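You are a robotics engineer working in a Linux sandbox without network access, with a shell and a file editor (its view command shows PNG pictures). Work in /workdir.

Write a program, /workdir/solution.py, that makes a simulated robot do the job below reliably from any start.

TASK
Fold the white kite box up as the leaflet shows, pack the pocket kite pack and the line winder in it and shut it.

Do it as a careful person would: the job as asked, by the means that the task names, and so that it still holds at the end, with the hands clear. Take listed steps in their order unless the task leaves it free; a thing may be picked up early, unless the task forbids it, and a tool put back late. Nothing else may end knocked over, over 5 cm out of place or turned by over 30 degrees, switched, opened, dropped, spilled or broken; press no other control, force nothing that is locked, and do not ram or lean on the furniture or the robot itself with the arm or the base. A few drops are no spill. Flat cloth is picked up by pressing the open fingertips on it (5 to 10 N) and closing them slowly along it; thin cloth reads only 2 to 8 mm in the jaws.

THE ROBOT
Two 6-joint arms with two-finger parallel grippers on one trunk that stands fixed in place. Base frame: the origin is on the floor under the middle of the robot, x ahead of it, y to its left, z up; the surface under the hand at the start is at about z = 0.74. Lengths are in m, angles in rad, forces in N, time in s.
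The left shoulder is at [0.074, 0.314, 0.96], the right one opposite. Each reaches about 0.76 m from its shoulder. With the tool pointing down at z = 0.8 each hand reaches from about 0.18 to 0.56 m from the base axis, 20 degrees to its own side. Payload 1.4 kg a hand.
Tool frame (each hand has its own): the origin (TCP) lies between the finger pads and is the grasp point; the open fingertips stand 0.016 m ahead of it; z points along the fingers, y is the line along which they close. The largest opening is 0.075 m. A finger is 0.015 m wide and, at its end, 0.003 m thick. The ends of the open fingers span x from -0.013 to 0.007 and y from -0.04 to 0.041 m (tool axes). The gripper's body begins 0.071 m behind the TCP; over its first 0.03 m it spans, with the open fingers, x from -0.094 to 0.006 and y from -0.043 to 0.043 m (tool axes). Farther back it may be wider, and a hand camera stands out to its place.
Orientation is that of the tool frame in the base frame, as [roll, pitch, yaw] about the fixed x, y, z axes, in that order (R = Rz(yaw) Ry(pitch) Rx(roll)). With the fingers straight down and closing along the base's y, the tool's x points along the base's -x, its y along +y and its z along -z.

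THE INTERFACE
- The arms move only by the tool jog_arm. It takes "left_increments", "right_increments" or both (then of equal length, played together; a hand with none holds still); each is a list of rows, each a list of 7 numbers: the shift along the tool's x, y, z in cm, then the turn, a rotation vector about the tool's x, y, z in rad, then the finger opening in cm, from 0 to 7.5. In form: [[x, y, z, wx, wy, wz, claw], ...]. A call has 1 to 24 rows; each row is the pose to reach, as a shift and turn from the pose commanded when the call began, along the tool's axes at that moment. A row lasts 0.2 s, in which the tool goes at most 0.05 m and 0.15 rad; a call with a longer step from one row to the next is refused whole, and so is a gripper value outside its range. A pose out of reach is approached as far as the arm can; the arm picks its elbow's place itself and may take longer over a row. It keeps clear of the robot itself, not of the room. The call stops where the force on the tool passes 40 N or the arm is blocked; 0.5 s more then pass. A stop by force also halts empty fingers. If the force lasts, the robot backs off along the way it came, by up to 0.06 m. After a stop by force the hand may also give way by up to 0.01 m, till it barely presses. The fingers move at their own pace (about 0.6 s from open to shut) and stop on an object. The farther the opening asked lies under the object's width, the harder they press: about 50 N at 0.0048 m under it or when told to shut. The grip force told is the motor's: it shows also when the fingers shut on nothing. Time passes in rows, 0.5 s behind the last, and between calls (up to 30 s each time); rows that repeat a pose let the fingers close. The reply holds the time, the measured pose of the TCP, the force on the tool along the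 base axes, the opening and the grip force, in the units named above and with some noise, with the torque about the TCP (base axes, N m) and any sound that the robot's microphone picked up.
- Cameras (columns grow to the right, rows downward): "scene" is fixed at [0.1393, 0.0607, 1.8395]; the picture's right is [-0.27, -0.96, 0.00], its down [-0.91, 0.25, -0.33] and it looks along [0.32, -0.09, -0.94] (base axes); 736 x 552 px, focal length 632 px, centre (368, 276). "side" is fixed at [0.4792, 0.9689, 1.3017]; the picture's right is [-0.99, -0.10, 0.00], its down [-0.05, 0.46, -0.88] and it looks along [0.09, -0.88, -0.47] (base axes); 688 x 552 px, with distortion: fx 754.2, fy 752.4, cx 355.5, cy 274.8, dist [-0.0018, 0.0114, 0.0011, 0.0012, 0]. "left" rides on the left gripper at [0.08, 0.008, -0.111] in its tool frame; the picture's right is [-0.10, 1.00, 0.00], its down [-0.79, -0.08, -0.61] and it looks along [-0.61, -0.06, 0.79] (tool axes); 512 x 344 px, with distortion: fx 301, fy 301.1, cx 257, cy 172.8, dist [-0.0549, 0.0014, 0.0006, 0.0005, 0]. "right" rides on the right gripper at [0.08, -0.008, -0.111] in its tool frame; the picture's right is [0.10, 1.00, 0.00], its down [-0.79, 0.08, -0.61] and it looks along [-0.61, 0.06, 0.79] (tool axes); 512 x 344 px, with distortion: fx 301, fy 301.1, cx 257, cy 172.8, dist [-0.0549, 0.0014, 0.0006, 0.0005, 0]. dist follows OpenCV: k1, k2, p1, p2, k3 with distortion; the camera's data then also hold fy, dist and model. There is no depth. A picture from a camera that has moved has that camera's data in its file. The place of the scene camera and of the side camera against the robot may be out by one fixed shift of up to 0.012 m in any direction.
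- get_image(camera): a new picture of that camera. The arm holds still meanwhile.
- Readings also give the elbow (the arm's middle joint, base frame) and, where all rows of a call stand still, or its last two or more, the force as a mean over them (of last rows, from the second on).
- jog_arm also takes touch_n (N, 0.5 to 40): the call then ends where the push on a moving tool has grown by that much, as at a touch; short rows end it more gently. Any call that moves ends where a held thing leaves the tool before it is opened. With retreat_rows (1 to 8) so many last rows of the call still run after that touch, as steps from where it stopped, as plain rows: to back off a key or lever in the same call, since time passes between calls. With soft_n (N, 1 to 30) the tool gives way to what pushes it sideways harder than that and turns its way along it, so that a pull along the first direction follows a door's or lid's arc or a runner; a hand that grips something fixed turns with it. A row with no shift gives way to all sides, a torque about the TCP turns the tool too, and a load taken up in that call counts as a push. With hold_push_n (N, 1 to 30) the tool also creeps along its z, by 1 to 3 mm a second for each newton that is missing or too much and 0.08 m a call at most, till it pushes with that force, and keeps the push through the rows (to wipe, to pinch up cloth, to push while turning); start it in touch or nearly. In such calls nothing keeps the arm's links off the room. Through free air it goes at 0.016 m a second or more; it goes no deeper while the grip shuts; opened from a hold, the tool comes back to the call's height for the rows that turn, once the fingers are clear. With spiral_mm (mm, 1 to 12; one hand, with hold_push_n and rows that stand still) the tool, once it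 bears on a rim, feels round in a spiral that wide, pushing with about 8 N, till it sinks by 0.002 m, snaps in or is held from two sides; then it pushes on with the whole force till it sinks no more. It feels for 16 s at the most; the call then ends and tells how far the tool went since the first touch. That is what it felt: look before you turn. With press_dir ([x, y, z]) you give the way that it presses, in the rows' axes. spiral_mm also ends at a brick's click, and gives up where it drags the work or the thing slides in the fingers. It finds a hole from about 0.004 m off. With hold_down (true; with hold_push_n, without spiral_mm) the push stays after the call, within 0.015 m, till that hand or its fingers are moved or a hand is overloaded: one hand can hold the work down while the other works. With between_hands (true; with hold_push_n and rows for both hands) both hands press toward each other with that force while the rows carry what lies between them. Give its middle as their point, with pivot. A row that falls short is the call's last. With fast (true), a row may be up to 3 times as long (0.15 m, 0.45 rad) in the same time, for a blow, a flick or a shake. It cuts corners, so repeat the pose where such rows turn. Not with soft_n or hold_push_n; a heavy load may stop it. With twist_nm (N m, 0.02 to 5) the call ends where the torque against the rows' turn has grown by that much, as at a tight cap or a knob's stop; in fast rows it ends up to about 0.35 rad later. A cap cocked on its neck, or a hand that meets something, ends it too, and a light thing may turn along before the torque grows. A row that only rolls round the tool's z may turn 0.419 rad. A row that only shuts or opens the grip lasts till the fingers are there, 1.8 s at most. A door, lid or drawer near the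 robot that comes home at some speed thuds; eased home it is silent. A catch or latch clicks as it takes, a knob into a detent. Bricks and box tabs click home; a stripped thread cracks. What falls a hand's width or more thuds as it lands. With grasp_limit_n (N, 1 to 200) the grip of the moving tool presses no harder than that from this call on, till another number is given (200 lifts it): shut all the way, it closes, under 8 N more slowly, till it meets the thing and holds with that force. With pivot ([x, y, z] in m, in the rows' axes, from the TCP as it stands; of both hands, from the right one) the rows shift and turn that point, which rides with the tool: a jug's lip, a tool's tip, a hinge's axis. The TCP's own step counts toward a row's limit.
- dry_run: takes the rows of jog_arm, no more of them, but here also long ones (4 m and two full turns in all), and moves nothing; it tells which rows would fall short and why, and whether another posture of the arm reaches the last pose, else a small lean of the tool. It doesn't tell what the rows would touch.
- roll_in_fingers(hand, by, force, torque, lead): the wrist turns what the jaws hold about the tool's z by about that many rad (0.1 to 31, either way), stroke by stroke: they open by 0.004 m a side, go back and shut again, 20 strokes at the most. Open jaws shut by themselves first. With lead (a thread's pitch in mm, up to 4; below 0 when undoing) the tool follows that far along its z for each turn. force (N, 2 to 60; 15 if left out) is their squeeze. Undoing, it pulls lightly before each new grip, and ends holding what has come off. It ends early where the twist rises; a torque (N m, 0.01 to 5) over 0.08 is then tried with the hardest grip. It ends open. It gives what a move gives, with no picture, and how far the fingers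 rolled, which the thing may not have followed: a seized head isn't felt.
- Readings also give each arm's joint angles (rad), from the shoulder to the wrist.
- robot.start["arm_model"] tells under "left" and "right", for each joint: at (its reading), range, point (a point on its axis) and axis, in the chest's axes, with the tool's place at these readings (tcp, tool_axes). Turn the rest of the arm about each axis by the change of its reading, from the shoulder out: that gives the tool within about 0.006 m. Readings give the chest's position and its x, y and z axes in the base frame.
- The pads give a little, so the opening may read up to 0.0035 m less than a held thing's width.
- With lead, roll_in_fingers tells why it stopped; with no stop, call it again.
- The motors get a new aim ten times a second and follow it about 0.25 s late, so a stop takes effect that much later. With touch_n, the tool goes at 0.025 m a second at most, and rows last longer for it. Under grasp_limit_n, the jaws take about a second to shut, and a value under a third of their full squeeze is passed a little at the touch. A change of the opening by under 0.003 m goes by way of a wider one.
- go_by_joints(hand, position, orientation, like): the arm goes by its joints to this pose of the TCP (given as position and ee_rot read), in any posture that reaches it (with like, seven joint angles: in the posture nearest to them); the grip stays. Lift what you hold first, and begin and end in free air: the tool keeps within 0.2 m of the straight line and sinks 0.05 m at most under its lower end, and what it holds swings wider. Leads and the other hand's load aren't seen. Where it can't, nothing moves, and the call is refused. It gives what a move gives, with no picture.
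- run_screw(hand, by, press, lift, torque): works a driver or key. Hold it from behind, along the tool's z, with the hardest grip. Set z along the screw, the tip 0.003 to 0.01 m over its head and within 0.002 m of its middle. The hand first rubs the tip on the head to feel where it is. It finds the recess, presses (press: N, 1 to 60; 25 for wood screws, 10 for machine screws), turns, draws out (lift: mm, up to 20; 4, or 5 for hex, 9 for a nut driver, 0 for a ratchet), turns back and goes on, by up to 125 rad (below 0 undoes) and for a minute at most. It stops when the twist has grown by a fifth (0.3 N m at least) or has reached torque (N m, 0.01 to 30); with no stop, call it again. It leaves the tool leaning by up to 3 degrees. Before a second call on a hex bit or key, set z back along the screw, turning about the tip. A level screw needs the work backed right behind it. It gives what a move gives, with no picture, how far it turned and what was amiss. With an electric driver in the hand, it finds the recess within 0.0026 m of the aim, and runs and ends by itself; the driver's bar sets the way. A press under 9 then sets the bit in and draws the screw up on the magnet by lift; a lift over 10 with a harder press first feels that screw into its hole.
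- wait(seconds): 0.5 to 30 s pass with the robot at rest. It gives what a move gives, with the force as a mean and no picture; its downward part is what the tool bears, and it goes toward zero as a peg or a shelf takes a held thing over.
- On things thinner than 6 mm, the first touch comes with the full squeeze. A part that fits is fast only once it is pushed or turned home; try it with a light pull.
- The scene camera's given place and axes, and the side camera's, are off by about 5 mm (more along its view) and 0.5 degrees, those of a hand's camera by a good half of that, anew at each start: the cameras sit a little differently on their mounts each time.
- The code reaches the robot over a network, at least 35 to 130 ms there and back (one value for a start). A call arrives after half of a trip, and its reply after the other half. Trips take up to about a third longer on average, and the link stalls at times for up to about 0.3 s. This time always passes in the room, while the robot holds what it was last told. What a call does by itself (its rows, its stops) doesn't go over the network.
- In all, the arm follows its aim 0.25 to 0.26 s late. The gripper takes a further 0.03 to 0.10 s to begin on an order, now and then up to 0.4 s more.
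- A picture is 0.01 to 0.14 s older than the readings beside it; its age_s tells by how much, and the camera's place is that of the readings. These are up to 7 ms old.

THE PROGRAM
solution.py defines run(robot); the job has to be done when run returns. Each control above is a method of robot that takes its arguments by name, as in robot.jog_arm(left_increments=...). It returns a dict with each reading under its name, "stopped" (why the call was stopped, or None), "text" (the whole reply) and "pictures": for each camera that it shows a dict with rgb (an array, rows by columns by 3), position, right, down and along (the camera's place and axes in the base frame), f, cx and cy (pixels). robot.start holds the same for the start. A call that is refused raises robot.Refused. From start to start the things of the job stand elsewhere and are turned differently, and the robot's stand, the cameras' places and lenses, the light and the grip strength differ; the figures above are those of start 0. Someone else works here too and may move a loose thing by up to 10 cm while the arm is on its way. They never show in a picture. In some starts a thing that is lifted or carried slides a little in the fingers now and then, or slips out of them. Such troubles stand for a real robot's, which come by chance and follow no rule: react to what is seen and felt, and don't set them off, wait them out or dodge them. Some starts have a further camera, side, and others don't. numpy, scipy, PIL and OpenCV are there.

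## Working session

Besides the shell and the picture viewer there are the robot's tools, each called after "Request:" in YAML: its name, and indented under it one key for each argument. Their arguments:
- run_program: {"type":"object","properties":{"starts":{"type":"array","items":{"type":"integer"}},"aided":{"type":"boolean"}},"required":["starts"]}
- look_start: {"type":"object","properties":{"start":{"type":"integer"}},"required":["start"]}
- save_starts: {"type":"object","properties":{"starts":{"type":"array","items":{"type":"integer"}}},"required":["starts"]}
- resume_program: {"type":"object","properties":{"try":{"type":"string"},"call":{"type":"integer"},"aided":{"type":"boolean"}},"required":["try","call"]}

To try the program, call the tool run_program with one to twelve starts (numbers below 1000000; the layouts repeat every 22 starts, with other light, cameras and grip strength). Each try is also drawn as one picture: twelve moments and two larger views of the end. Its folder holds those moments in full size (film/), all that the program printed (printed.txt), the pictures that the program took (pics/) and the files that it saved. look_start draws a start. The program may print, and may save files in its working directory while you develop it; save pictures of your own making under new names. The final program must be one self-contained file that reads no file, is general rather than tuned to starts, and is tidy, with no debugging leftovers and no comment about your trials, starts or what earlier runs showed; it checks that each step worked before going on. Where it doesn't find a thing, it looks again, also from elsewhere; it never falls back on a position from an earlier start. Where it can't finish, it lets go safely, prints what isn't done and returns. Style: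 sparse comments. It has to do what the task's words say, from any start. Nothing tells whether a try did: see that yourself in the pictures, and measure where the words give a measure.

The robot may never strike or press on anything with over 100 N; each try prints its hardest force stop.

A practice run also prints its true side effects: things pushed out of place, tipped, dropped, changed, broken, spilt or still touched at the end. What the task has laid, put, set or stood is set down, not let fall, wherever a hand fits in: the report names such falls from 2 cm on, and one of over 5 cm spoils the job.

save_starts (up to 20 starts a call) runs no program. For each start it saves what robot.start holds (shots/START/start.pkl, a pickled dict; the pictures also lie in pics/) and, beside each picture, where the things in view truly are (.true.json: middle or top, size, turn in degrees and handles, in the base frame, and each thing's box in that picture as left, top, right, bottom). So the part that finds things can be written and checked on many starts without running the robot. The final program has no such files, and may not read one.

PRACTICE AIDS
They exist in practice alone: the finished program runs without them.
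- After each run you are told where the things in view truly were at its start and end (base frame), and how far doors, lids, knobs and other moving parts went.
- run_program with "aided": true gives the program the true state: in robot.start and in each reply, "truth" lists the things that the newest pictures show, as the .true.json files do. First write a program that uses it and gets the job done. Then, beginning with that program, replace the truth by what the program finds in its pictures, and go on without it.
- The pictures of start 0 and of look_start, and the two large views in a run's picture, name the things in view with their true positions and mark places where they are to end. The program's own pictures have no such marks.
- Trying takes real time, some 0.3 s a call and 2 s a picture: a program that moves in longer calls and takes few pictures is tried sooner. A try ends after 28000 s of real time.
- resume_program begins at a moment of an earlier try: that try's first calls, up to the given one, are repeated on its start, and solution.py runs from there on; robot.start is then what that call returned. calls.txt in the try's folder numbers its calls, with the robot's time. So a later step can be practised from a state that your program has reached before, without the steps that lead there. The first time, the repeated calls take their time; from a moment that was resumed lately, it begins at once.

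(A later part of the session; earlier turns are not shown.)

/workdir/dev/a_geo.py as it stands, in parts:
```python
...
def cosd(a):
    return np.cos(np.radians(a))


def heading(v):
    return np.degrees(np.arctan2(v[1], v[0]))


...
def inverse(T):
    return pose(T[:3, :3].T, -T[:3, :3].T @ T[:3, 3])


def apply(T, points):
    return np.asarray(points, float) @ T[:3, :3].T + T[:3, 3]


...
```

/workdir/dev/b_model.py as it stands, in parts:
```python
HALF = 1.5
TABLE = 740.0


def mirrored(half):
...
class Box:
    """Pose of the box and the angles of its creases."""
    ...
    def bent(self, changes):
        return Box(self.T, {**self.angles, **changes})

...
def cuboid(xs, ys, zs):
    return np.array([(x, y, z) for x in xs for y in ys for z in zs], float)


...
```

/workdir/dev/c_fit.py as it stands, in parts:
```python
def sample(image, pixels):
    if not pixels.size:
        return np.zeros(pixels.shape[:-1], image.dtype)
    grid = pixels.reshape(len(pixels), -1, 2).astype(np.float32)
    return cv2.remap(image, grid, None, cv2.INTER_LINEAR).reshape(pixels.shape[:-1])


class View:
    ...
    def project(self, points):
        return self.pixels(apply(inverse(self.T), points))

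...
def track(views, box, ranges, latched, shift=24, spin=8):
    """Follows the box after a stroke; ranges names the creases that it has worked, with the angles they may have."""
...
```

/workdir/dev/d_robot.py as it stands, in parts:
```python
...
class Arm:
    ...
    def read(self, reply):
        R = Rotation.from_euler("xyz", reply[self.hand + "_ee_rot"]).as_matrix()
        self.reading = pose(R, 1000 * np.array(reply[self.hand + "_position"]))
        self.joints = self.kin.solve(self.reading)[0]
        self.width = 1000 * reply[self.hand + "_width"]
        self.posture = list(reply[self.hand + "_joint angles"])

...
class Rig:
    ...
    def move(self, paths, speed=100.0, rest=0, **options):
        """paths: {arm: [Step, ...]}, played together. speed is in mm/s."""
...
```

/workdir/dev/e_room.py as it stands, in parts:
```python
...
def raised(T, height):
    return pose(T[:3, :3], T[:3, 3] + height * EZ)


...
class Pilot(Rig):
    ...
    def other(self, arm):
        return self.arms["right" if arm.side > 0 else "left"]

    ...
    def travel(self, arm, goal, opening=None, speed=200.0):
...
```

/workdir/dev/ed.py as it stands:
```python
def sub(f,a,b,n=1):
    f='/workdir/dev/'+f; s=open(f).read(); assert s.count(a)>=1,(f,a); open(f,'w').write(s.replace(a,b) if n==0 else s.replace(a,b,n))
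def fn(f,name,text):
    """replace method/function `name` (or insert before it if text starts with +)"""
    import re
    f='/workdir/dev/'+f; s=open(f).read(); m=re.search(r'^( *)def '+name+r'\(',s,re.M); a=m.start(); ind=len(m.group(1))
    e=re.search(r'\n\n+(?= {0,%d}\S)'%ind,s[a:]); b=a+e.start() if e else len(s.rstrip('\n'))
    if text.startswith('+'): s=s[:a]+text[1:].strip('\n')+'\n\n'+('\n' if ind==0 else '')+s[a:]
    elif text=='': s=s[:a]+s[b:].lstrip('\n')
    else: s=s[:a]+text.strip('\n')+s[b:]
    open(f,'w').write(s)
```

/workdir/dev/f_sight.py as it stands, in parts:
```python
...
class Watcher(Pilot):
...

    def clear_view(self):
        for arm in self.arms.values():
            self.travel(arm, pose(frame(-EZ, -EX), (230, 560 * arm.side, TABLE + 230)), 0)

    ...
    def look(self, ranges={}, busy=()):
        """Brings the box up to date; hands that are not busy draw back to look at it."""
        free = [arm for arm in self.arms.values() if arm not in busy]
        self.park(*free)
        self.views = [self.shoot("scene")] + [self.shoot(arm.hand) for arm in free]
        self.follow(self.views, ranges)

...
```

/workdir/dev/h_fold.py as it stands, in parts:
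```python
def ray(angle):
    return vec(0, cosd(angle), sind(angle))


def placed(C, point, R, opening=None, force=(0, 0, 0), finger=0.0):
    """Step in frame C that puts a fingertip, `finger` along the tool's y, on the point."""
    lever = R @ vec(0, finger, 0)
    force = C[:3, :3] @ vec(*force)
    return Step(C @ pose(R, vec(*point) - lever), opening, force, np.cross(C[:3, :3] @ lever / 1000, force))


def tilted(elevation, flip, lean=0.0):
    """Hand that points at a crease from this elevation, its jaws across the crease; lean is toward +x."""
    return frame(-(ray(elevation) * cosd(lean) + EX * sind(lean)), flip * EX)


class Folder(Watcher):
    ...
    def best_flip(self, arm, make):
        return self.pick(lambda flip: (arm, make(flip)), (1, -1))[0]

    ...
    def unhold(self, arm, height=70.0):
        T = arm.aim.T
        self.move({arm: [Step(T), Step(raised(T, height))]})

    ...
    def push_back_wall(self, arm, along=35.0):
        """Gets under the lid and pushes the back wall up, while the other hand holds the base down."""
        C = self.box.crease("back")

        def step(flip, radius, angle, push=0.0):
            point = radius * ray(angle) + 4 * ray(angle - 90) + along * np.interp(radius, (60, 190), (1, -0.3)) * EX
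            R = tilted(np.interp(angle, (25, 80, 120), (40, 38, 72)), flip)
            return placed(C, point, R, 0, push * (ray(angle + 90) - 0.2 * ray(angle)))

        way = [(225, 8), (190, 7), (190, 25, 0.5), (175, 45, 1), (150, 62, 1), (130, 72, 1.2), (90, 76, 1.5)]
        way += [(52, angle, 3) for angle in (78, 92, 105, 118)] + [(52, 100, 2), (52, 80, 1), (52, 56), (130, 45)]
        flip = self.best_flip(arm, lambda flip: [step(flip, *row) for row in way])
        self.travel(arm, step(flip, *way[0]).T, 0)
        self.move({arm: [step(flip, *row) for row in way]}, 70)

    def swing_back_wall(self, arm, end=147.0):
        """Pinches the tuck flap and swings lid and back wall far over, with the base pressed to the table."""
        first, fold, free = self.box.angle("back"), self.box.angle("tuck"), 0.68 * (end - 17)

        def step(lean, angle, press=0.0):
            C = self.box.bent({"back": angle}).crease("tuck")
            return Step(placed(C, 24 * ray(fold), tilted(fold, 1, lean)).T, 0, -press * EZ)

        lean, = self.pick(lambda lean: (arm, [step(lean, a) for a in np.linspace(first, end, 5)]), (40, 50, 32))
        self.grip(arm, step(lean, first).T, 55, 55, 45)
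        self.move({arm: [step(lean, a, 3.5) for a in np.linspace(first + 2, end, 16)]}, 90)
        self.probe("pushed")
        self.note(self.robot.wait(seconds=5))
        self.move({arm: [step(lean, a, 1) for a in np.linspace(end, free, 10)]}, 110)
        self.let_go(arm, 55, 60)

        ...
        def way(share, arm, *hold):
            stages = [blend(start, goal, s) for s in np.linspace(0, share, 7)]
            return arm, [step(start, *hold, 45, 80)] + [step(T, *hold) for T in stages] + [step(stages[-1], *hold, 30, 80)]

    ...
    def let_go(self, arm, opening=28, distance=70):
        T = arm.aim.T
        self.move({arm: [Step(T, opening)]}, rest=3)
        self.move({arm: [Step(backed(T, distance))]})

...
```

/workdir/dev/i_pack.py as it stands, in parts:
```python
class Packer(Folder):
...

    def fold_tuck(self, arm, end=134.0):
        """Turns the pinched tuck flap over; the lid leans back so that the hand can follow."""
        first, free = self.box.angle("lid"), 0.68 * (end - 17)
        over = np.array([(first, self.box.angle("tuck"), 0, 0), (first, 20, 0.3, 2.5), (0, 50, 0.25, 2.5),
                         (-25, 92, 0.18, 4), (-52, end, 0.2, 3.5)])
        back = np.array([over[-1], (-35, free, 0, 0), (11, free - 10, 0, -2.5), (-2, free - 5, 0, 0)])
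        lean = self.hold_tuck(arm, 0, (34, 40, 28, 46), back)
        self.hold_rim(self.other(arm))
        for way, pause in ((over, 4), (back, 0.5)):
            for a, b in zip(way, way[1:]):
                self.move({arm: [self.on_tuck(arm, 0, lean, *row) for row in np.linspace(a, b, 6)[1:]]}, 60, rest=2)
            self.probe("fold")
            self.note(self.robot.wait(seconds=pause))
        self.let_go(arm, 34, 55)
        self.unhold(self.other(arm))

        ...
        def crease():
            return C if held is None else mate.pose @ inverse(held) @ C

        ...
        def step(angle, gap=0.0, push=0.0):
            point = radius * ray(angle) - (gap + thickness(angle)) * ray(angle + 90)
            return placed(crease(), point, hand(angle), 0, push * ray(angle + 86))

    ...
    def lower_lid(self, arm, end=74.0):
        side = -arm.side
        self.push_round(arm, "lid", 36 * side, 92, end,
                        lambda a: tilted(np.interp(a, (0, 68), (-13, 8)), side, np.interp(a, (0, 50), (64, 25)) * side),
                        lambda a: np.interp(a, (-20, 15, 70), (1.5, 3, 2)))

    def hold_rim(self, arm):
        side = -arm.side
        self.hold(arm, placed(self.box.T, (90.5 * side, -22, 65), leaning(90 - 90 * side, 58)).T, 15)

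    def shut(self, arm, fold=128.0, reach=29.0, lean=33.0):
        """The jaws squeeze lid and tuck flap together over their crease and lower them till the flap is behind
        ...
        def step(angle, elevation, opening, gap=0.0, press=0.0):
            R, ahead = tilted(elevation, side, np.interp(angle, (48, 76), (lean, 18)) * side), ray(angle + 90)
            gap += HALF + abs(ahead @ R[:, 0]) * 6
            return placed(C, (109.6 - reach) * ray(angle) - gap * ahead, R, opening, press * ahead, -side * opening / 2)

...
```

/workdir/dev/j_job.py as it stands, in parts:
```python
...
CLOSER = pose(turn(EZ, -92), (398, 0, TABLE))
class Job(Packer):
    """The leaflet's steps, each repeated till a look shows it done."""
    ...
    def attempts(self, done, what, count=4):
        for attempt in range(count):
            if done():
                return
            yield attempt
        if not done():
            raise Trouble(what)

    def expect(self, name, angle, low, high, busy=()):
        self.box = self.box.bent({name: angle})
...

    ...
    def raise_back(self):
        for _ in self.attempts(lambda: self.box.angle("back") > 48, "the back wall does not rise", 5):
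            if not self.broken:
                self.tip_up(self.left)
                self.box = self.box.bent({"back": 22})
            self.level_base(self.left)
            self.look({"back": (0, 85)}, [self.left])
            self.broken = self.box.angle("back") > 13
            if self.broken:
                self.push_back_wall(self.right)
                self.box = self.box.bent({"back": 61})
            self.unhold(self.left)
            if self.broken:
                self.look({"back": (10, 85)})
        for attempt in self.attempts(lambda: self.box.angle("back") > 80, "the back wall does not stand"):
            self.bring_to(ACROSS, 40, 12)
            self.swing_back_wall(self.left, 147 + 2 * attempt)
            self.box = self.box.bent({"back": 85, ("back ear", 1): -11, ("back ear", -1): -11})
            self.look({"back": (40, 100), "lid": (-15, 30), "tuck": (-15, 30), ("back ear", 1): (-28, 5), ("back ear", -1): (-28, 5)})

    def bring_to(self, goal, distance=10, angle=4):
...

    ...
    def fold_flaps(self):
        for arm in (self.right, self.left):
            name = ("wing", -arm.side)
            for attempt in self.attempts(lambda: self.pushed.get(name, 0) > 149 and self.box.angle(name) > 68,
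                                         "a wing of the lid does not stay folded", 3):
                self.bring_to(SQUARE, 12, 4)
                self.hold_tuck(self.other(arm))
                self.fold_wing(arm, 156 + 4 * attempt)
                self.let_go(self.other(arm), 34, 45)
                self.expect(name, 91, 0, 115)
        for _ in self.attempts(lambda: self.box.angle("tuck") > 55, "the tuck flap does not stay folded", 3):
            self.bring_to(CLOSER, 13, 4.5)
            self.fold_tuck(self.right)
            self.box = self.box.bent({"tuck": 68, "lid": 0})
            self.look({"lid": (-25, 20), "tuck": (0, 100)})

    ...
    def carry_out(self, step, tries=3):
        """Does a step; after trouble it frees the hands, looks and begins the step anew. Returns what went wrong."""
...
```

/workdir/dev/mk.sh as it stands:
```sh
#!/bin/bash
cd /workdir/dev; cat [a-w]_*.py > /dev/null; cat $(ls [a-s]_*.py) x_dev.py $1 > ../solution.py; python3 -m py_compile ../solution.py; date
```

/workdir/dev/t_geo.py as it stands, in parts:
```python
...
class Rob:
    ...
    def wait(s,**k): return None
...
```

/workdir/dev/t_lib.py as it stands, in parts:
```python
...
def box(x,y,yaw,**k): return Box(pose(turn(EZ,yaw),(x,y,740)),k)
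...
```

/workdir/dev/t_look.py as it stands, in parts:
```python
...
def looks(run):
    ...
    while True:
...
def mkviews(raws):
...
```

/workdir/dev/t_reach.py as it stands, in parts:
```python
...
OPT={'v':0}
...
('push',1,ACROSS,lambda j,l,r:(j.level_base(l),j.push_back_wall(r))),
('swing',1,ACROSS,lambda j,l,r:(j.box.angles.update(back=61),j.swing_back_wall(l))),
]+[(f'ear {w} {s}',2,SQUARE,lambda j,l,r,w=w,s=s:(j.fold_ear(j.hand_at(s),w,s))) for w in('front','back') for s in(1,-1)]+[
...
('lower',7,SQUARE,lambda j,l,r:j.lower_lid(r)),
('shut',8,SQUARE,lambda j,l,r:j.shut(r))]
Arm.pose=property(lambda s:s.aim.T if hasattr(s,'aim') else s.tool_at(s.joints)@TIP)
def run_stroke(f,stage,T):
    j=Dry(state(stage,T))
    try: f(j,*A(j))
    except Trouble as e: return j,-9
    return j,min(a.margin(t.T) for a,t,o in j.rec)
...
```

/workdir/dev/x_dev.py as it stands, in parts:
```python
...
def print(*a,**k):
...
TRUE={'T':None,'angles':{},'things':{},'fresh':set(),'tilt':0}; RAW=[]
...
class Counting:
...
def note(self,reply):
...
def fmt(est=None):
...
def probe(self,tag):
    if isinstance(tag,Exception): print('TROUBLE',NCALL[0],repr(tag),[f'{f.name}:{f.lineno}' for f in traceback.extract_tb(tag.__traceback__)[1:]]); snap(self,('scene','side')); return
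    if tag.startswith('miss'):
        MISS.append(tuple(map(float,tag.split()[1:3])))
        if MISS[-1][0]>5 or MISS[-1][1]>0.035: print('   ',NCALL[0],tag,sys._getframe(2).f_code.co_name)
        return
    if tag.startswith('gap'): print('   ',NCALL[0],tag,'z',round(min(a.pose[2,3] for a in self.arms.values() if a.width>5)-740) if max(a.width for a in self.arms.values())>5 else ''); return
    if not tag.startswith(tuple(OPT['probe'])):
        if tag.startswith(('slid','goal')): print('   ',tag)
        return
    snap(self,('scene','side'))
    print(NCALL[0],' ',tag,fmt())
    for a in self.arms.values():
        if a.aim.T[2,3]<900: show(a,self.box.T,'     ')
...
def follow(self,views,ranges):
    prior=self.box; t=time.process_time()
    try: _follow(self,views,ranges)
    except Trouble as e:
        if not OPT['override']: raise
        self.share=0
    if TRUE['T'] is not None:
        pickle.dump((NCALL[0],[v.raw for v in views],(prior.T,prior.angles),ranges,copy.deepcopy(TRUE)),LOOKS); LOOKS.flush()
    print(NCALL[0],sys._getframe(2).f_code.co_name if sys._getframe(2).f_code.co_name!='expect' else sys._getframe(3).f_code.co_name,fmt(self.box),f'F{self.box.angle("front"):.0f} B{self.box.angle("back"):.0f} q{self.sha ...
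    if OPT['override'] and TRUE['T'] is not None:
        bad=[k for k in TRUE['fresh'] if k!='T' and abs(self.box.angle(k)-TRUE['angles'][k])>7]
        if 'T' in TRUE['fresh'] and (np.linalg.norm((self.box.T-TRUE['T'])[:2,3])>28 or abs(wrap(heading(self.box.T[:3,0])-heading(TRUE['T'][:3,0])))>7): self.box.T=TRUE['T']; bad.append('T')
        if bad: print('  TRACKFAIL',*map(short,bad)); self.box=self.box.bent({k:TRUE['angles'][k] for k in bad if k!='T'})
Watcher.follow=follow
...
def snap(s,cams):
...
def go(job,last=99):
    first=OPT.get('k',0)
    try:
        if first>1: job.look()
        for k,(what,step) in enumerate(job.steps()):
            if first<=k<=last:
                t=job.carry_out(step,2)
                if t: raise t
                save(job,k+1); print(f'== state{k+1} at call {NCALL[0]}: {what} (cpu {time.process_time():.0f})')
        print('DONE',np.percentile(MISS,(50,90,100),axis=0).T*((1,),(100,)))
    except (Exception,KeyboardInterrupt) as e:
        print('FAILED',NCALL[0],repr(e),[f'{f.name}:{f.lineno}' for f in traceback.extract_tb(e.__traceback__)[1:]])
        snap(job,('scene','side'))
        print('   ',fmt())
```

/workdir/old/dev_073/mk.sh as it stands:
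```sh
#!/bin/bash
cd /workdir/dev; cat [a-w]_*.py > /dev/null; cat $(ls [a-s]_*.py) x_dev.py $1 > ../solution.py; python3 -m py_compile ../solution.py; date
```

```bash
cd /workdir && cat dev/c_fit.py | sed -n 1,215p; cat dev/t_look.py
```

```text
def sample(image, pixels):
    if not pixels.size:
        return np.zeros(pixels.shape[:-1], image.dtype)
    grid = pixels.reshape(len(pixels), -1, 2).astype(np.float32)
    return cv2.remap(image, grid, None, cv2.INTER_LINEAR).reshape(pixels.shape[:-1])


class View:
    """A picture, its camera's pose, and maps of what is card, what is red and what the robot hides."""

    def __init__(self, data):
        self.T = pose(frame(data["along"], data["right"]), 1000 * np.array(data["position"]))
        self.f = vec(data["f"], data.get("fy", data["f"]))
        self.centre = vec(data["cx"], data["cy"]) - 0.5
        self.dist = np.array(data.get("dist", np.zeros(5)), float)
        r, g, b = cv2.split(cv2.GaussianBlur(np.asarray(data["rgb"], np.float32), (0, 0), 0.6) + 6)
        warm, cool = np.log(r / g), np.log(b / r)
        wood = (warm > 0.15) & (warm < 0.6) & (cool < -0.55) & (r > 60)
        if wood.sum() < 500:
            wood = cool <= np.percentile(cool, 5)
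        lit = np.clip(4 * r / np.median(r[wood]) - 1.2, 0, 1)
        self.card = np.clip((cool - np.median(cool[wood]) - 0.45) / 0.2, -1, 1) * lit
        red = (r + b - 2 * g) / (r + g + b)
        self.red = np.clip((red - np.median(red[wood]) / 2 - 0.04) / 0.07, 0, 1) * lit
        self.blue = b + 14
        self.free = np.zeros(b.shape, np.float32)
        self.free[2:-2, 2:-2] = 1

    def pixels(self, local):
        """Pixels of points given in the camera's own frame."""
        xy = np.clip(local[..., :2] / np.maximum(local[..., 2:], 1.0), -8, 8)
        k1, k2, p1, p2, k3 = self.dist
        x, y = xy[..., 0], xy[..., 1]
        r2 = np.minimum(x * x + y * y, 2.0)
        gain = 1 + r2 * (k1 + r2 * (k2 + r2 * k3))
        out = np.stack([x * gain + 2 * p1 * x * y + p2 * (r2 + 2 * x * x),
                        y * gain + p1 * (r2 + 2 * y * y) + 2 * p2 * x * y], -1)
        return out * self.f + self.centre

    def project(self, points):
        return self.pixels(apply(inverse(self.T), points))

    def hide(self, points, border=0):
        local = apply(inverse(self.T), points)
        if (local[:, 2] > 15).sum() > 2:
            hull = cv2.convexHull(self.pixels(local[local[:, 2] > 15]).astype(np.int32))
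            cv2.fillConvexPoly(self.free, hull, 0)
            cv2.polylines(self.free, [hull], True, 0, 2 * border + 1)

    def from_above(self, maps, middle, size, step):
        """Maps resampled on a level grid round a point; also gives the grid."""
        xs, ys = (np.arange(-s, s + 1e-6, step) for s in size)
        grid = middle + np.stack([*np.meshgrid(xs, ys, indexing="ij"), np.zeros((len(xs), len(ys)))], -1)
        pixels = self.project(grid)
        return [sample(m * self.free, pixels) for m in maps], grid

    def edges(self, poses, chosen=slice(None)):
        """Edges that run from light card to dark: rim index, point, direction to the dark, and whether on the outline."""
        index, eye = np.arange(len(RIM_PANEL))[chosen], self.T[:3, 3]
        T = np.array(poses)[RIM_PANEL[index]]
        point, out = (np.einsum("nij,nj->ni", T[:, :3, :3], a[index]) for a in (RIM_POINT, RIM_NORMAL))
        point += T[:, :3, 3]
        depth = np.linalg.norm(eye - point, axis=1, keepdims=True)
        face, cut = (((eye - point) * a).sum(1, keepdims=True) / depth for a in (T[:, :3, 2], out))
        front = np.sign(face) * T[:, :3, 2]
        away = (out * np.abs(face) - front * cut) / np.hypot(face, cut)
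        pixel = depth / self.f[0]
        inner, outer = first_hit(poses, eye, np.vstack([point - (1 + pixel) * away, point + (2 + 2 * pixel) * away])).reshape(2, -1)
        seen = np.minimum(inner, outer) > 1 - (5 + 3 * pixel[:, 0]) / depth[:, 0] / np.maximum(np.abs(face[:, 0]), 0.25)
        dark = (RIM_ACROSS[index] < 0) & (cut[:, 0] > 0.4) & ~RIM_SLOT[index]
        near = seen & np.isfinite(inner) & (np.isinf(outer) | dark | (RIM_SLOT[index] & (np.abs(face[:, 0]) > 0.6)))
        far = seen & dark & np.isfinite(outer)
        return (np.r_[index[near], index[far]], np.vstack([(point + HALF * front)[near], (point - HALF * front)[far]]),
                np.vstack([away[near], -away[far]]), np.r_[(np.isinf(outer) & ~RIM_SLOT[index])[near], np.zeros(far.sum(), bool)])

    def drops(self, points, away, reach):
        """How sharply the blue falls along each direction, by offset in pixels; also the pixels to a mm."""
        pixels = self.project(points)
        direction = self.project(points + away) - pixels
        scale = np.linalg.norm(direction, axis=1) + 1e-6
        offsets = np.arange(-reach - 1, reach + 1.01, 0.5)
        line = pixels[:, None] + offsets[:, None] * (direction / scale[:, None])[:, None]
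        blue = sample(self.blue, line) + 1
        drop = (blue[:, :-4] - blue[:, 4:]) / np.maximum(blue[:, :-4], blue[:, 4:])
        usable = (sample(self.free, line) > 0.99).all(1) & (apply(inverse(self.T), points)[:, 2] > 40)
        return offsets[2:-2], drop, scale, usable

    def matches(self, poses, reach, chosen):
        """Edges found in the picture: rim index, response to a twist (pixels), offset (pixels), share found."""
        index, points, away, _ = self.edges(poses, chosen)
        offsets, drop, scale, usable = self.drops(points, away, reach)
        rows = np.arange(len(index))
        best = np.clip((np.minimum(drop, 0.3 + 0.2 * drop) * (1 - 0.4 * (offsets / reach) ** 2)).argmax(1), 1, len(offsets) - 2)
        before, peak, after = (drop[rows, best + k] for k in (-1, 0, 1))
        offset = offsets[best] + np.clip(0.25 * (after - before) / np.maximum(2 * peak - before - after, 1e-3), -0.5, 0.5)
        found = usable & (peak > 0.12)
        twist = np.hstack([np.cross(points, away), away]) * scale[:, None]
        return index[found], twist[found], offset[found], index[usable]


def twist_of(point, axis):
    """Twist of a turn by one degree."""
    return np.radians(np.r_[axis, np.cross(point, axis)])


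def shifted(T, x):
    """T moved by three turns (degrees) and three shifts in its own frame."""
    return T @ pose(rotvec(np.radians(x[:3])), x[3:])


def own_twists(T):
    return np.array([twist_of(T[:3, 3], a) for a in T[:3, :3].T] + [np.r_[0, 0, 0, a] for a in T[:3, :3].T]).T


def fit(views, box, slack, camera_slack, reaches, chosen=slice(None)):
    """Fits the box and the cameras to the pictures' edges. slack gives the spread of what may change: "turn" and
    "shift" of the box, creases by name. Returns the box, the matrix of certainty and the edges that agree."""
    names = [name for name in slack if name in PANELS]
    spread = np.r_[slack.get("turn", 1e-3), [slack.get("shift", 1e-3)] * 2, [slack[n] for n in names],
                   np.tile(np.repeat(camera_slack, 3), len(views))]
    x, first, homes, count = np.zeros(len(spread)), box, [view.T for view in views], 3 + len(names)
    for reach in reaches:
        poses = box.poses()
        twists = np.column_stack([own_twists(box.T)[:, 2:5]] + [twist_of(C[:3, 3], C[:3, 0]) for C in map(box.crease, names)])
        rows, offsets, used, tried = [], [], [], []
        for k, view in enumerate(views):
            index, twist, offset, usable = view.matches(poses, reach, chosen)
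            J = np.zeros((len(index), len(x)))
            J[:, :count] = twist @ twists * np.array([RIM_MOVED[n][index] for n in ["base"] * 3 + names]).T
            J[:, count + 6 * k:count + 6 * k + 6] = -twist @ own_twists(view.T)
            for store, value in zip((rows, offsets, used, tried), (J, offset, index, usable)):
                store.append(value)
        J, offset, step = np.vstack(rows), np.concatenate(offsets), np.zeros(len(x))
        for tolerance in reach / 5 * vec(3, 2, 1, 1):
            weight = 0.5 / (1 + ((offset - J @ step) / tolerance) ** 2) ** 2 / max(1, reach / 4) ** 2
            certainty = J.T @ (weight[:, None] * J) + np.diag(spread ** -2)
            step = np.linalg.solve(certainty, J.T @ (weight * offset) - x / spread ** 2)
        x += step
        box = Box(shifted(first.T, np.r_[0, 0, x[:3], 0]), first.bent({n: first.angle(n) + d for n, d in zip(names, x[3:])}).angles)
        for view, home, move in zip(views, homes, x[count:].reshape(-1, 6)):
            view.T = shifted(home, move)
    agree = np.concatenate(used)[np.abs(offset - J @ step) < 1.3]
    return box, certainty, [np.bincount(RIM_PANEL[a], minlength=len(NAMES)) for a in (agree, np.concatenate(tried))]


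def aim_camera(view, box):
    """Finds the camera's pose from the flat blank. Returns how certain it is, or None."""
    index, points, away, keep = view.edges(box.poses())
    keep &= np.arange(len(index)) % 2 == 0
    gap = np.linalg.norm(points[keep] - view.T[:3, 3], axis=1, keepdims=True) / 70
    card = cv2.GaussianBlur(view.card * view.free, (0, 0), 2)
    turns = Rotation.from_rotvec(np.radians(list(product(np.arange(-10, 10.1), np.arange(-10, 10.1), (-6, -3, 0, 3, 6))))).as_matrix()
    inner, outer = (sample(card, view.pixels(apply(inverse(view.T), points[keep] + s * gap * away[keep]) @ turns)).sum(1) for s in (-1, 1))
    view.T = view.T @ pose(turns[(inner - outer).argmax()])
    _, certainty, (agree, tried) = fit([view], box, {}, (20, 50), (14, 10, 6, 4, 3, 3))
    return certainty[3:, 3:] if agree.sum() > max(80, 0.55 * tried.sum()) else None


def search(view, box, shift, spin, chosen=slice(None)):
    """Slides and turns the box till its outline parts card from wood best."""
    _, points, away, outline = view.edges(box.poses(), chosen)
    step = max(4.0, shift / 12)
    stride = max(1, outline.sum() // 120)
    points, away = points[outline][::stride], away[outline][::stride]
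    card = cv2.GaussianBlur(view.card * view.free, (0, 0), step / 4)
    shifts = np.array([(x, y, 0) for x, y in product(np.arange(-shift, shift + 0.1, step), repeat=2)])
    best = (-np.inf, box)
    for angle in np.arange(-spin, spin + 0.1, step / 2):
        T = about(box.T[:3, 3], EZ, angle)
        inner, outer = (sample(card, view.project(apply(T, points + s * step * away) + shifts[:, None])).sum(1) for s in (-1, 1))
        score = (inner - outer) * (1 - 0.1 * np.linalg.norm(shifts, axis=1) / shift - 0.1 * abs(angle) / spin)
        if score.max() > best[0]:
            best = (score.max(), Box(pose(None, shifts[score.argmax()]) @ T @ box.T, box.angles))
    return best[1]


def support(views, box, chosen):
    """How clearly the pictures show these edges where the box would have them."""
    poses, total = box.poses(), 0.0
    for view in views:
        _, points, away, outline = view.edges(poses, chosen)
        _, drop, scale, usable = view.drops(points, away, 2)
        inner, outer = (sample(view.card, view.project(points + s * away / scale[:, None])) for s in (-3, 4))
        colour = np.minimum(inner, 0) - 0.5 * outline * np.maximum(outer, 0)
        total += (usable * (np.minimum(drop.max(1), 0.35) / 0.35 - 0.4 + 0.6 * colour)).sum()
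    return total


def scan(views, box, name, low, high, shown):
    """The angle of one crease that the pictures bear out best."""
    C = inverse(box.crease(name))
    lever = max(np.linalg.norm(apply(C @ T, np.c_[o, np.zeros(len(o))])[:, 1:], axis=1).max()
                for n, T, o in zip(NAMES, box.poses(), OUTLINES) if n in carried(name))
    angles = np.arange(low, high, np.clip(260 / lever, 1.5, 4))
    scores = [support(views, box.bent({name: a}), RIM_MOVED[name] & shown) - 0.03 * abs(a - box.angle(name)) for a in angles]
    return box.bent({name: angles[np.argmax(scores)]})


def track(views, box, ranges, latched, shift=24, spin=8):
    """Follows the box after a stroke; ranges names the creases that it has worked, with the angles they may have."""
    ears = [(part, side) for part in ("front ear", "back ear") for side in latched]
    fixed = ears + [name for side in latched for name in carried(("outer", side))]
    shown = ~np.isin(RIM_PANEL, [NAMES.index(name) for name in ears]) & ~(RIM_SLOT & np.isin(np.sign(RIM_POINT[:, 0]), list(latched)))
    steady = shown & ~np.any([RIM_MOVED[name] for name in ranges] + [~shown], 0)
    for span in sorted({(shift, spin), (24, 8)}, reverse=True):
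        box = search(views[0], box, *span)
    loose = {name: 5 for name in NAMES[1:] if abs(box.angle(name)) > 3 and name not in fixed}
    if box.angle("back") > 40:
        loose.setdefault("lid", 1.5)
    box = fit(views, box, {"turn": 3, "shift": 6, **{n: 6 for n in ("front", "back", "lid") if abs(box.angle(n)) > 3 and n not in ranges}},
              (0.03, 0.2), (8, 5), steady)[0]
    for name, (low, high) in ranges.items():
        box = scan(views, box, name, low, high, shown)
exec(open('/workdir/dev/t_lib.py').read())
def looks(run):
    f=open(f'/workdir/runs/{run}/looks.pkl','rb')
    while True:
        try: yield pickle.load(f)
        except EOFError: return
def mkviews(raws):
    out=[]
    for d,T,free in raws:
        d=dict(d); d['rgb']=cv2.imdecode(d['rgb'],1); v=View(d); v.T=T; v.free=cv2.imdecode(free,0).astype('f4'); v.rgb=d['rgb']; out.append(v)
    return out
def draw(views,boxes,out='/workdir/v/a.png',size=560):
    tiles=[]
    for v in views:
        P=v.project(boxes[0].corners()); c=(P.min(0)+P.max(0))/2; r=min(np.ptp(P,axis=0).max()/2+8,260); c=np.clip(c,0,v.rgb.shape[1::-1]); s=size/2/r
        im=cv2.warpAffine(v.rgb[...,::-1],np.array([[s,0,size/2-s*c[0]],[0,s,size/2-s*c[1]]]),(size,size),flags=cv2.INTER_CUBIC).copy()
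        for b,col in zip(boxes,((0,0,255),(0,160,0))):
            for p in (v.project(v.edges(b.poses())[1])-c)*s+size/2: cv2.circle(im,tuple(np.round(p).astype(int)),1,col,-1)
        tiles.append(im)
    cv2.imwrite(out,np.hstack(tiles))
def latched_of(prior): return {s for s in (1,-1) if prior[1].get(('inner',s),0)>93 and prior[1].get(('outer',s),0)>85}
def short(n): return n if isinstance(n,str) else ''.join(w[0] for w in n[0].split())+'+-'[n[1]<0]
if __name__=='__main__' and len(sys.argv)>2:
    for call,raws,prior,ranges,tr in looks(sys.argv[1]):
        if call==int(sys.argv[2]):
            views=mkviews(raws); b,q=track(views,Box(*prior),ranges,latched_of(prior))
            print(q,{short(k):(round(b.angle(k)),tr['angles'].get(k) if k in tr['fresh'] else None) for k in NAMES[1:] if abs(b.angle(k))>1})
            draw(views,[b],size=640)
```

```bash
cd /workdir && sed -n 215,230p dev/c_fit.py; python3 dev/t_look.py 073_start25 574; cp v/a.png v/b.png; python3 dev/t_look.py 073_start18 556; python3 -c "
import cv2,numpy as np
cv2.imwrite('v/a.png',cv2.resize(np.vstack([cv2.imread('v/b.png'),cv2.imread('v/a.png')]),None,fx=.8,fy=.8,interpolation=cv2.INTER_AREA))"
```

```text
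        box = scan(views, box, name, low, high, shown)
    slack = {"turn": 2, "shift": 4, **loose, **{name: 4 for name in ranges}}
    box, _, (agree, tried) = fit(views, box, slack, (0.1, 0.6), (6, 4, 3, 3), shown)
    return box, agree.sum() / (tried.sum() + 20)


def match_shape(maps, grid, paint, radius, yaws):
    """Place and turn at which the weights that paint gives for (u, v) fit the maps best, and how well (1 = fully)."""
    step = grid[1, 0, 0] - grid[0, 0, 0]
    count = int(radius / step)
    x, y = np.meshgrid(*[step * np.arange(-count, count + 1)] * 2, indexing="ij")
    best = (-np.inf, None)
    for yaw in yaws:
        weights = paint(x * cosd(yaw) + y * sind(yaw), y * cosd(yaw) - x * sind(yaw), yaw)
        parts = [cv2.matchTemplate(m, w.astype(np.float32), cv2.TM_CCORR) for m, w in zip(maps, weights)]
        score = 0.6 * np.min(parts, 0) + 0.4 * np.mean(parts, 0)
0.6753130590339893 {'front': (90, 85.6), 'back': (90, 90.2), 'lid': (86, 91.4), 'tuck': (87, 87.9), 'fe+': (90, 89.5), 'be+': (90, None), 'w+': (93, 89.9), 'o+': (90, 89.6), 't+': (82, 80.7), 'i+': (98, 98.5), 'fe-': (90, 89.5), 'be-': (90, None), 'w-': (93, 92.3), 'o-': (90, 89.6), 't-': (82, 81.2), 'i-': (98, 98.0)}
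0.591273374888691 {'front': (88, 83.8), 'back': (93, 91.3), 'lid': (79, 79.5), 'tuck': (94, 95.9), 'fe+': (90, 89.5), 'be+': (90, None), 'w+': (91, 92.3), 'o+': (90, 89.6), 't+': (82, 80.9), 'i+': (98, 98.3), 'fe-': (90, 89.5), 'be-': (90, None), 'w-': (92, 94.1), 'o-': (90, 89.6), 't-': (82, 81.6), 'i-': (98, 97.6)}
```

View /workdir/v/a.png

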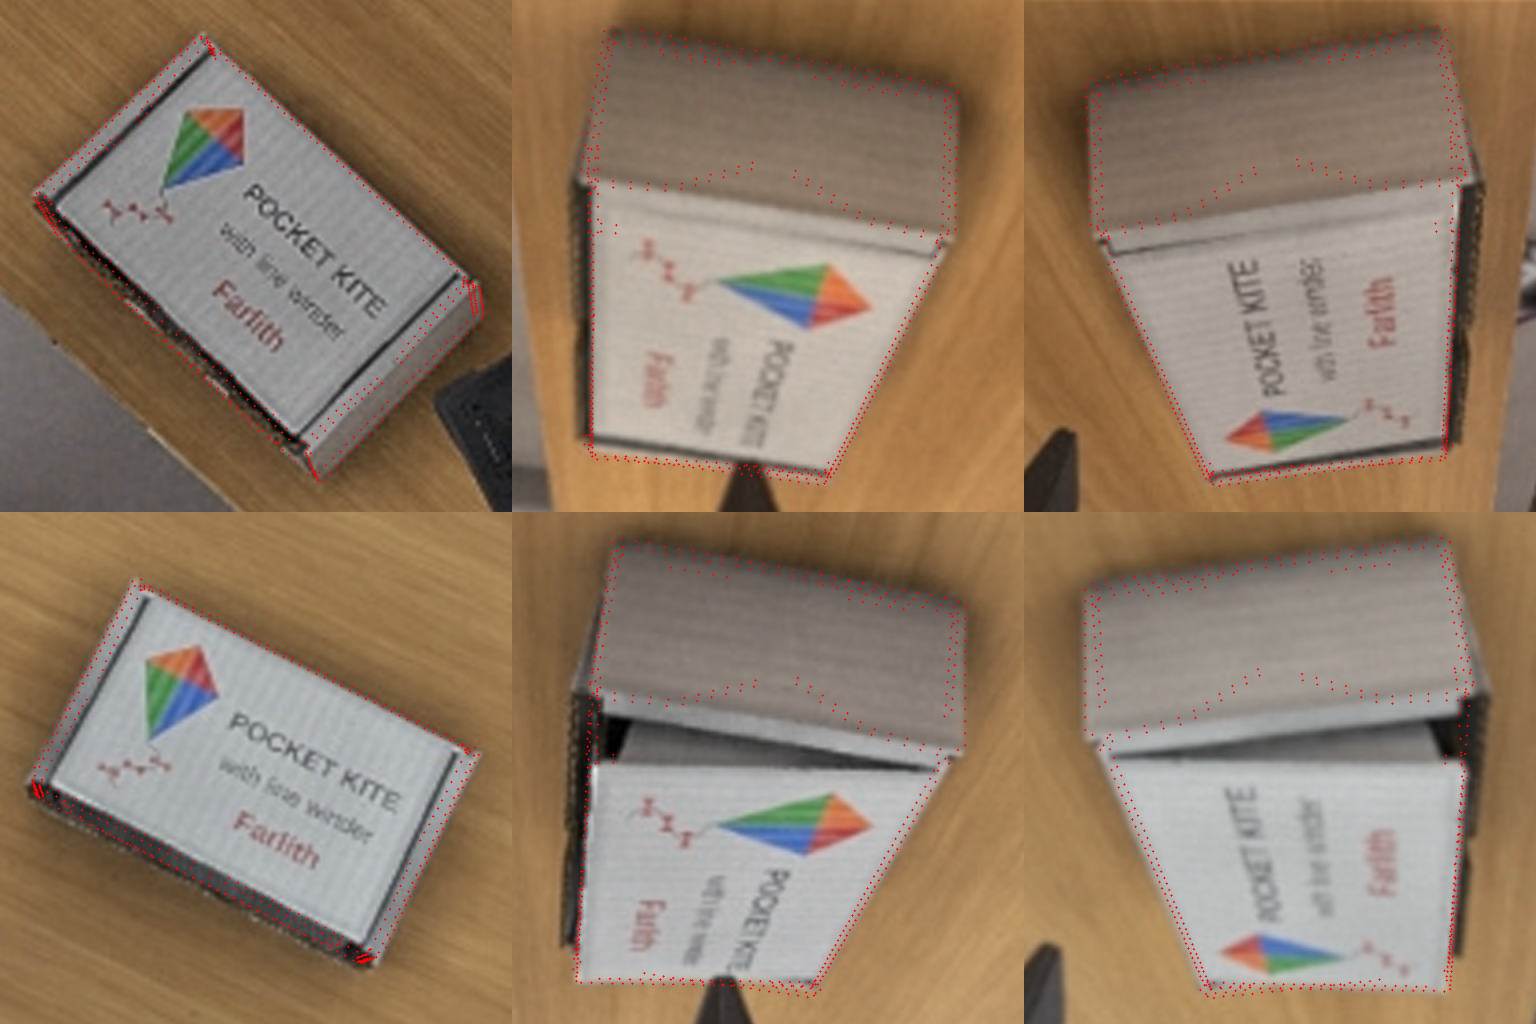

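```bash
cd /workdir && cat > /tmp/e.py <<'E'
exec(open('/workdir/dev/ed.py').read())
f='h_fold.py'
sub(f,'''        way += [(52, angle, 3) for angle in (78, 92, 105, 118)] + [(52, 100, 2), (52, 80, 1), (52, 56), (130, 45)]
        flip = self.best_flip(arm, lambda flip: [step(flip, *row) for row in way])
        self.travel(arm, step(flip, *way[0]).T, 0)
        self.move({arm: [step(flip, *row) for row in way]}, 70)
''','''        way += [(52, angle, 3.3) for angle in (78, 92, 105, 121)]
        flip = self.best_flip(arm, lambda flip: [step(flip, *row) for row in way])
        self.travel(arm, step(flip, *way[0]).T, 0)
        self.move({arm: [step(flip, *row) for row in way]}, 70)
        self.note(self.robot.wait(seconds=4))
        self.move({arm: [step(flip, *row) for row in ((52, 100, 2), (52, 80, 1), (52, 56), (130, 45))]}, 70)
''')
sub(f,"def swing_back_wall(self, arm, end=147.0):","def swing_back_wall(self, arm, end):")
sub(f,"(40, 50, 32))\n","(40, 50, 32))\n        self.clear_view(self.other(arm))\n")
sub('f_sight.py','''    def clear_view(self):
        for arm in self.arms.values():''','''    def clear_view(self, *arms):
        for arm in arms or self.arms.values():''')
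sub('t_reach.py','j.swing_back_wall(l)','j.swing_back_wall(l,149)')
f='j_job.py'
sub(f,'self.box.angle("back") > 48','self.box.angle("back") > 53')
sub(f,'self.box.bent({"back": 61})','self.box.bent({"back": 59})')
sub(f,'self.box.angle("back") > 80, "the back wall does not stand"','self.box.angle("back") > 76, "the back wall does not stand"')
sub(f,'147 + 2 * attempt','149 + attempt')
sub(f,'''{"back": 85, ("back ear", 1): -11, ("back ear", -1): -11})
            self.look({"back": (40, 100), "lid": (-15, 30), "tuck": (-15, 30), ("back ear", 1): (-28, 5), ("back ear", -1): (-28, 5)})''','''{"back": 80, "lid": 5})
            self.look({"back": (40, 100), "lid": (-10, 25), "tuck": (-10, 50)})''')
sub(f,'"tuck") > 55','"tuck") > 52')
sub(f,'{"tuck": 68, "lid": 0}','{"tuck": 65, "lid": 2}')
fn(f,'close','''
    def is_shut(self):
        return self.box.angle("lid") > 78 and max(lid_gap(view, self.box) for view in self.views[1:]) < 5

    def close(self):
        for _ in self.attempts(lambda: self.box.angle("lid") > 26, "the lid does not come down", 3):
            self.bring_to(CLOSER, 14, 5)
            self.hold_rim(self.left)
            self.lower_lid(self.right)
            self.unhold(self.left)
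            self.expect("lid", 36, -10, 60)
        for attempt in self.attempts(self.is_shut, "the lid does not stay shut", 5):
            self.hold_rim(self.left)
            tucked = self.box.angle("lid") > 68 or self.tuck_in(self.right)
            if tucked:
                self.press_lid(self.right, 8 + 10 * min(attempt, 2))
                self.box = self.box.bent({"tuck": 88, "lid": 91})
            self.unhold(self.left)
            self.note(self.robot.wait(seconds=10))
            self.look({"lid": (20, 96)})
''')
f='i_pack.py'
sub(f,'def fold_tuck(self, arm, end=134.0)','def fold_tuck(self, arm, end=123.0)')
sub(f,'(-52, end, 0.2, 3.5)','(-46, end, 0.2, 3.5)')
fn(f,'shut','''
    def on_lid(self, arm, angle, elevation, opening, gap=0.0, press=0.0, reach=29.0):
        """The rear finger on the lid, at reach from the tuck flap's crease."""
        side, ahead = -arm.side, ray(angle + 90)
        R = tilted(elevation, side, np.interp(angle, (48, 76), (33, 18)) * side)
        point = (LID - reach) * ray(angle) - (gap + HALF + abs(ahead @ R[:, 0]) * 6) * ahead
        return placed(self.box.crease("lid"), point, R, opening, press * ahead, -side * opening / 2)

    def squeezed(self, arm):
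        """The tuck flap's angle between the jaws, from where the fingertips are."""
        rear, front = (apply(inverse(self.box.crease("lid")) @ arm.pose, (0, s * arm.side * arm.width / 2, 0))[1:] for s in (1, -1))
        lid = heading(rear) + np.degrees(3 / np.linalg.norm(rear))
        flap = front - LID * ray(lid)[1:]
        return (heading(flap) + np.degrees(3 / np.linalg.norm(flap)) - lid) % 360

    def tuck_in(self, arm, fold=118.0):
        """The jaws squeeze lid and tuck flap together over their crease and lower them till the flap is behind the
        front wall. A flap that is squeezed too far loses the spring that keeps the lid shut."""
        def run(*rows, speed=40):
            steps = [self.on_lid(arm, *row) for a, b in zip(rows, rows[1:]) for row in np.linspace(a, b, 5)[1:]]
            self.move({arm: steps}, speed, rest=2, grasp_limit_n=40)
            return rows[-1]

        def astride(angle, fold):
            return angle, angle - 90 + fold / 2, 58 * cosd(fold / 2), 0, 0

        first, free = min(self.box.angle("lid"), 42), self.box.angle("tuck")
        above = (first, max(astride(first, free)[1], -8), 64, 8, 0)
        self.travel(arm, raised(self.on_lid(arm, *above).T, 32), 64)
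        self.move({arm: [self.on_lid(arm, *above)]}, 70)
        now = run(above, astride(first + 5, free), astride(first + 7, 95), astride(first + 7, 116))
        for angle, press in ((first + 7, 0), (first + 7, 0), (52, 0.5), (58, 1), (66, 1.2), (76, 1.5)):
            found, opening = self.squeezed(arm), now[2]
            self.probe(f"tuck {found:.0f}")
            if angle > 55 and not 100 < found < 170:
                self.let_go(arm, 64)
                return False
            if abs(found - fold) > 3:
                opening = np.clip(opening + 0.33 * (found - fold), max(opening - 6, 17), 36)
            now = run(now, (angle, angle - 28, opening, 0, press))
        run(now, (78, 8, 48, 0, 2), (86, 0, 64, 0, 2.5), speed=30)
        return True

    def press_lid(self, arm, seconds):
        if self.box.angle("lid") > 68:
            self.travel(arm, self.on_lid(arm, 78, 0, 64, 25).T, 64)
            self.move({arm: [self.on_lid(arm, 78, 0, 64, 2)]}, 50)
        self.move({arm: [self.on_lid(arm, 88, 0, 64, press=2.5), self.on_lid(arm, 92, 0, 64, press=8)]}, 25)
        self.probe("pressed")
        self.note(self.robot.wait(seconds=seconds))
        self.move({arm: [self.on_lid(arm, angle, 0, 64) for angle in (90, 80)]}, 12)
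        self.unhold(arm, 55)
''')
sub('b_model.py','TABLE = 740.0\n','TABLE = 740.0\nLID = 109.6\n')
fn('c_fit.py','match_shape','''+
def lid_gap(view, box):
    """Height of the dark wedge that a camera at the side sees between the rim and the front of the lid."""
    side = np.sign(apply(inverse(box.T), view.T[:3, 3])[0])

    def blue(us, vs, zs):
        return sample(view.blue, view.project(apply(box.T, cuboid(us, vs, zs)))).reshape(len(us) * len(vs), -1)

    lid = np.percentile(blue(np.linspace(-60, 60, 9), np.linspace(-30, 40, 7), (62,)), 70)
    return (np.median(blue((82 * side,), np.arange(-48, -30, 2), np.arange(59, 77)), 0) < 0.72 * lid).sum()
''')
E
python3 /tmp/e.py; cat > /tmp/t5.py <<'E'
import sys; sys.argv=sys.argv[:1]
exec(open('/workdir/dev/t_look.py').read())
for s in (0,5,18,8,25):
    L_=list(looks(f'073_start{s}'))
    for call,raws,prior,ranges,tr in L_[-3:]:
        if 'lid' not in ranges or prior[1]['lid']<30: continue
        views=mkviews(raws); b,q=track(views,Box(*prior),ranges,{1,-1})
        out=[]
        for v in views[1:]:
            side=np.sign(apply(inverse(b.T),v.T[:3,3])[0])
            bl=lambda us,vs,zs: sample(v.blue,v.project(apply(b.T,cuboid(us,vs,zs)))).reshape(len(us)*len(vs),-1)
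            lid=np.percentile(bl(np.linspace(-60,60,9),np.linspace(-30,40,7),(62,)),70)
            out.append((np.median(bl((82*side,),np.arange(-48,-30,2),np.arange(57,79,2)),0)/lid*10).round().astype(int))
        print(s,call,tr['angles']['lid'],round(b.angle('lid')),[int(lid_gap(v,b)) for v in views[1:]],*out)
E
python3 /tmp/t5.py
```

```text
0 541 37.2 41 [17, 18] [11  8  6  6  6  6  5  5  5  6  5] [10  7  4  4  4  4  4  4  4  4  4]
0 571 91.8 85 [0, 0] [ 9  9  9  9 10 10 10 10 10  9 10] [10  9  9 10 10 10 10 10 10 10 10]
5 572 -0.0 39 [0, 17] [11 10  9  9  9  9  8  8  8  9  9] [12  9  5  5  5  4  5  5  5  5  5]
5 602 91.4 85 [0, 0] [ 9  9  9 10 10 10 10 10 10  9 10] [ 9  9  9 10 10 10 10 10 10 10 10]
18 526 2.3 37 [0, 17] [11 10  9  9  9  9  9  9  9  9  9] [10  8  4  3  3  3  3  3  3  3  3]
18 556 79.5 79 [16, 15] [7 5 4 4 5 5 6 6 6 7 9] [ 8  6  4  5  6  7  7  7  7  8 10]
18 586 89.5 86 [0, 0] [9 9 8 9 9 9 9 9 9 9 9] [ 9  8  9  9 10 10 10 10 10 10 10]
8 541 2.1 36 [0, 18] [10  9  8  8  8  8  8  8  8  8  8] [11  6  4  4  4  4  4  4  4  4  4]
8 576 91.3 85 [0, 0] [ 9  9  9  9  9  9  9 10  9  9  9] [10  9 10 10 10 10 10 10 10 10 10]
25 544 35.1 39 [14, 17] [11  9  7  7  7  7  6  6  6  6  6] [13 10  5  4  4  4  4  4  4  4  4]
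25 574 91.4 86 [0, 0] [ 9  9  9 10 10 10 10  9  9  9  9] [10 10 10 10 11 11 11 11 10 10 10]
```

```bash
cd /workdir && sed -i 's/for view in self.views\[1:\]) < 5/for view in self.views[1:]) < 4/' dev/j_job.py && sed -i "s/j.shut(r)/(j.tuck_in(r),j.press_lid(r,8))/; s/^def run_stroke/Job.squeezed=lambda s,a:118\ndef run_stroke/" dev/t_reach.py && python3 dev/t_reach.py push swing tuck shut && python3 - <<'E'
exec(open('/workdir/dev/ed.py').read())
sub('x_dev.py',"if tag.startswith(('slid','goal'))","if tag.startswith(('slid','goal','tuck'))")
sub('x_dev.py',"if OPT['override'] and TRUE['T'] is not None:","if TRUE['T'] is not None:")
sub('x_dev.py',"self.box.T=TRUE['T']; bad.append('T')","bad.append('T')")
sub('x_dev.py',"; self.box=self.box.bent({k:TRUE['angles'][k] for k in bad if k!='T'})","")
sub('x_dev.py',"if not OPT['override']: raise","raise")
sub('x_dev.py',"t=job.carry_out(step,2)","t=job.carry_out(step,OPT.get('tries',2))")
sub('x_dev.py',"        print('DONE',","        job.robot.wait(seconds=30); snap(job,('scene','left')); print('END',fmt(),TRUE['angles']['lid'],TRUE['angles']['tuck'],TRUE['angles']['front'])\n        print('DONE',")
E
cat > dev/e1.py <<'E'
def run(robot):
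    OPT.update(cap=900, probe=('pressed',))
    go(Job(Counting(robot)))
E
cat > dev/rep.sh <<'E'
#!/bin/bash
# short report of a run: retries and troubles only
for d in /workdir/runs/$1_start*; do echo "=== ${d##*_start}: $(awk '/^== state/{printf "%s ",$5+0}' $d/log.txt)"; grep -E "TROUBLE|FAILED|^END|NOTE|TRACKFAIL|^out of" $d/log.txt | grep -vE "held thing left|heard: click|^  NOTE [0-9]+ [a-z_]+:[0-9]+ [lr][0-9]+( [lr][0-9]+)?$|TRACKFAIL( w[+-])+$" | cut -c1-${2:-130} | head -${3:-8}; done
E
chmod +x dev/rep.sh; dev/mk.sh e1.py
```

```text
[[-148.  -88.    2.  -88.    2. -118.]
 [ 173.  118.  175.   88.  178.  118.]]
push           m=0.35 step 0/23 [ 39.  49.  69.  68. 105.  20.] [0.39 0.31 0.31 0.39 0.4  0.31]
swing          m=0.17 step 0/32 [-51.  14.  87.  78.  90. -51.] [0.17 0.17 0.17 0.17 0.17 0.17]
tuck           m=0.21 step 5/46 [ 13.  28. 123.  21.  59. 106.] [0.2  0.22 0.16 0.2  0.32 0.09]
shut           m=0.49 step 5/52 [ 32.  41.  73.  60.  54. -51.] [0.54 0.43 0.48 0.49 0.59 0.39]
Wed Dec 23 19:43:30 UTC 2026
```

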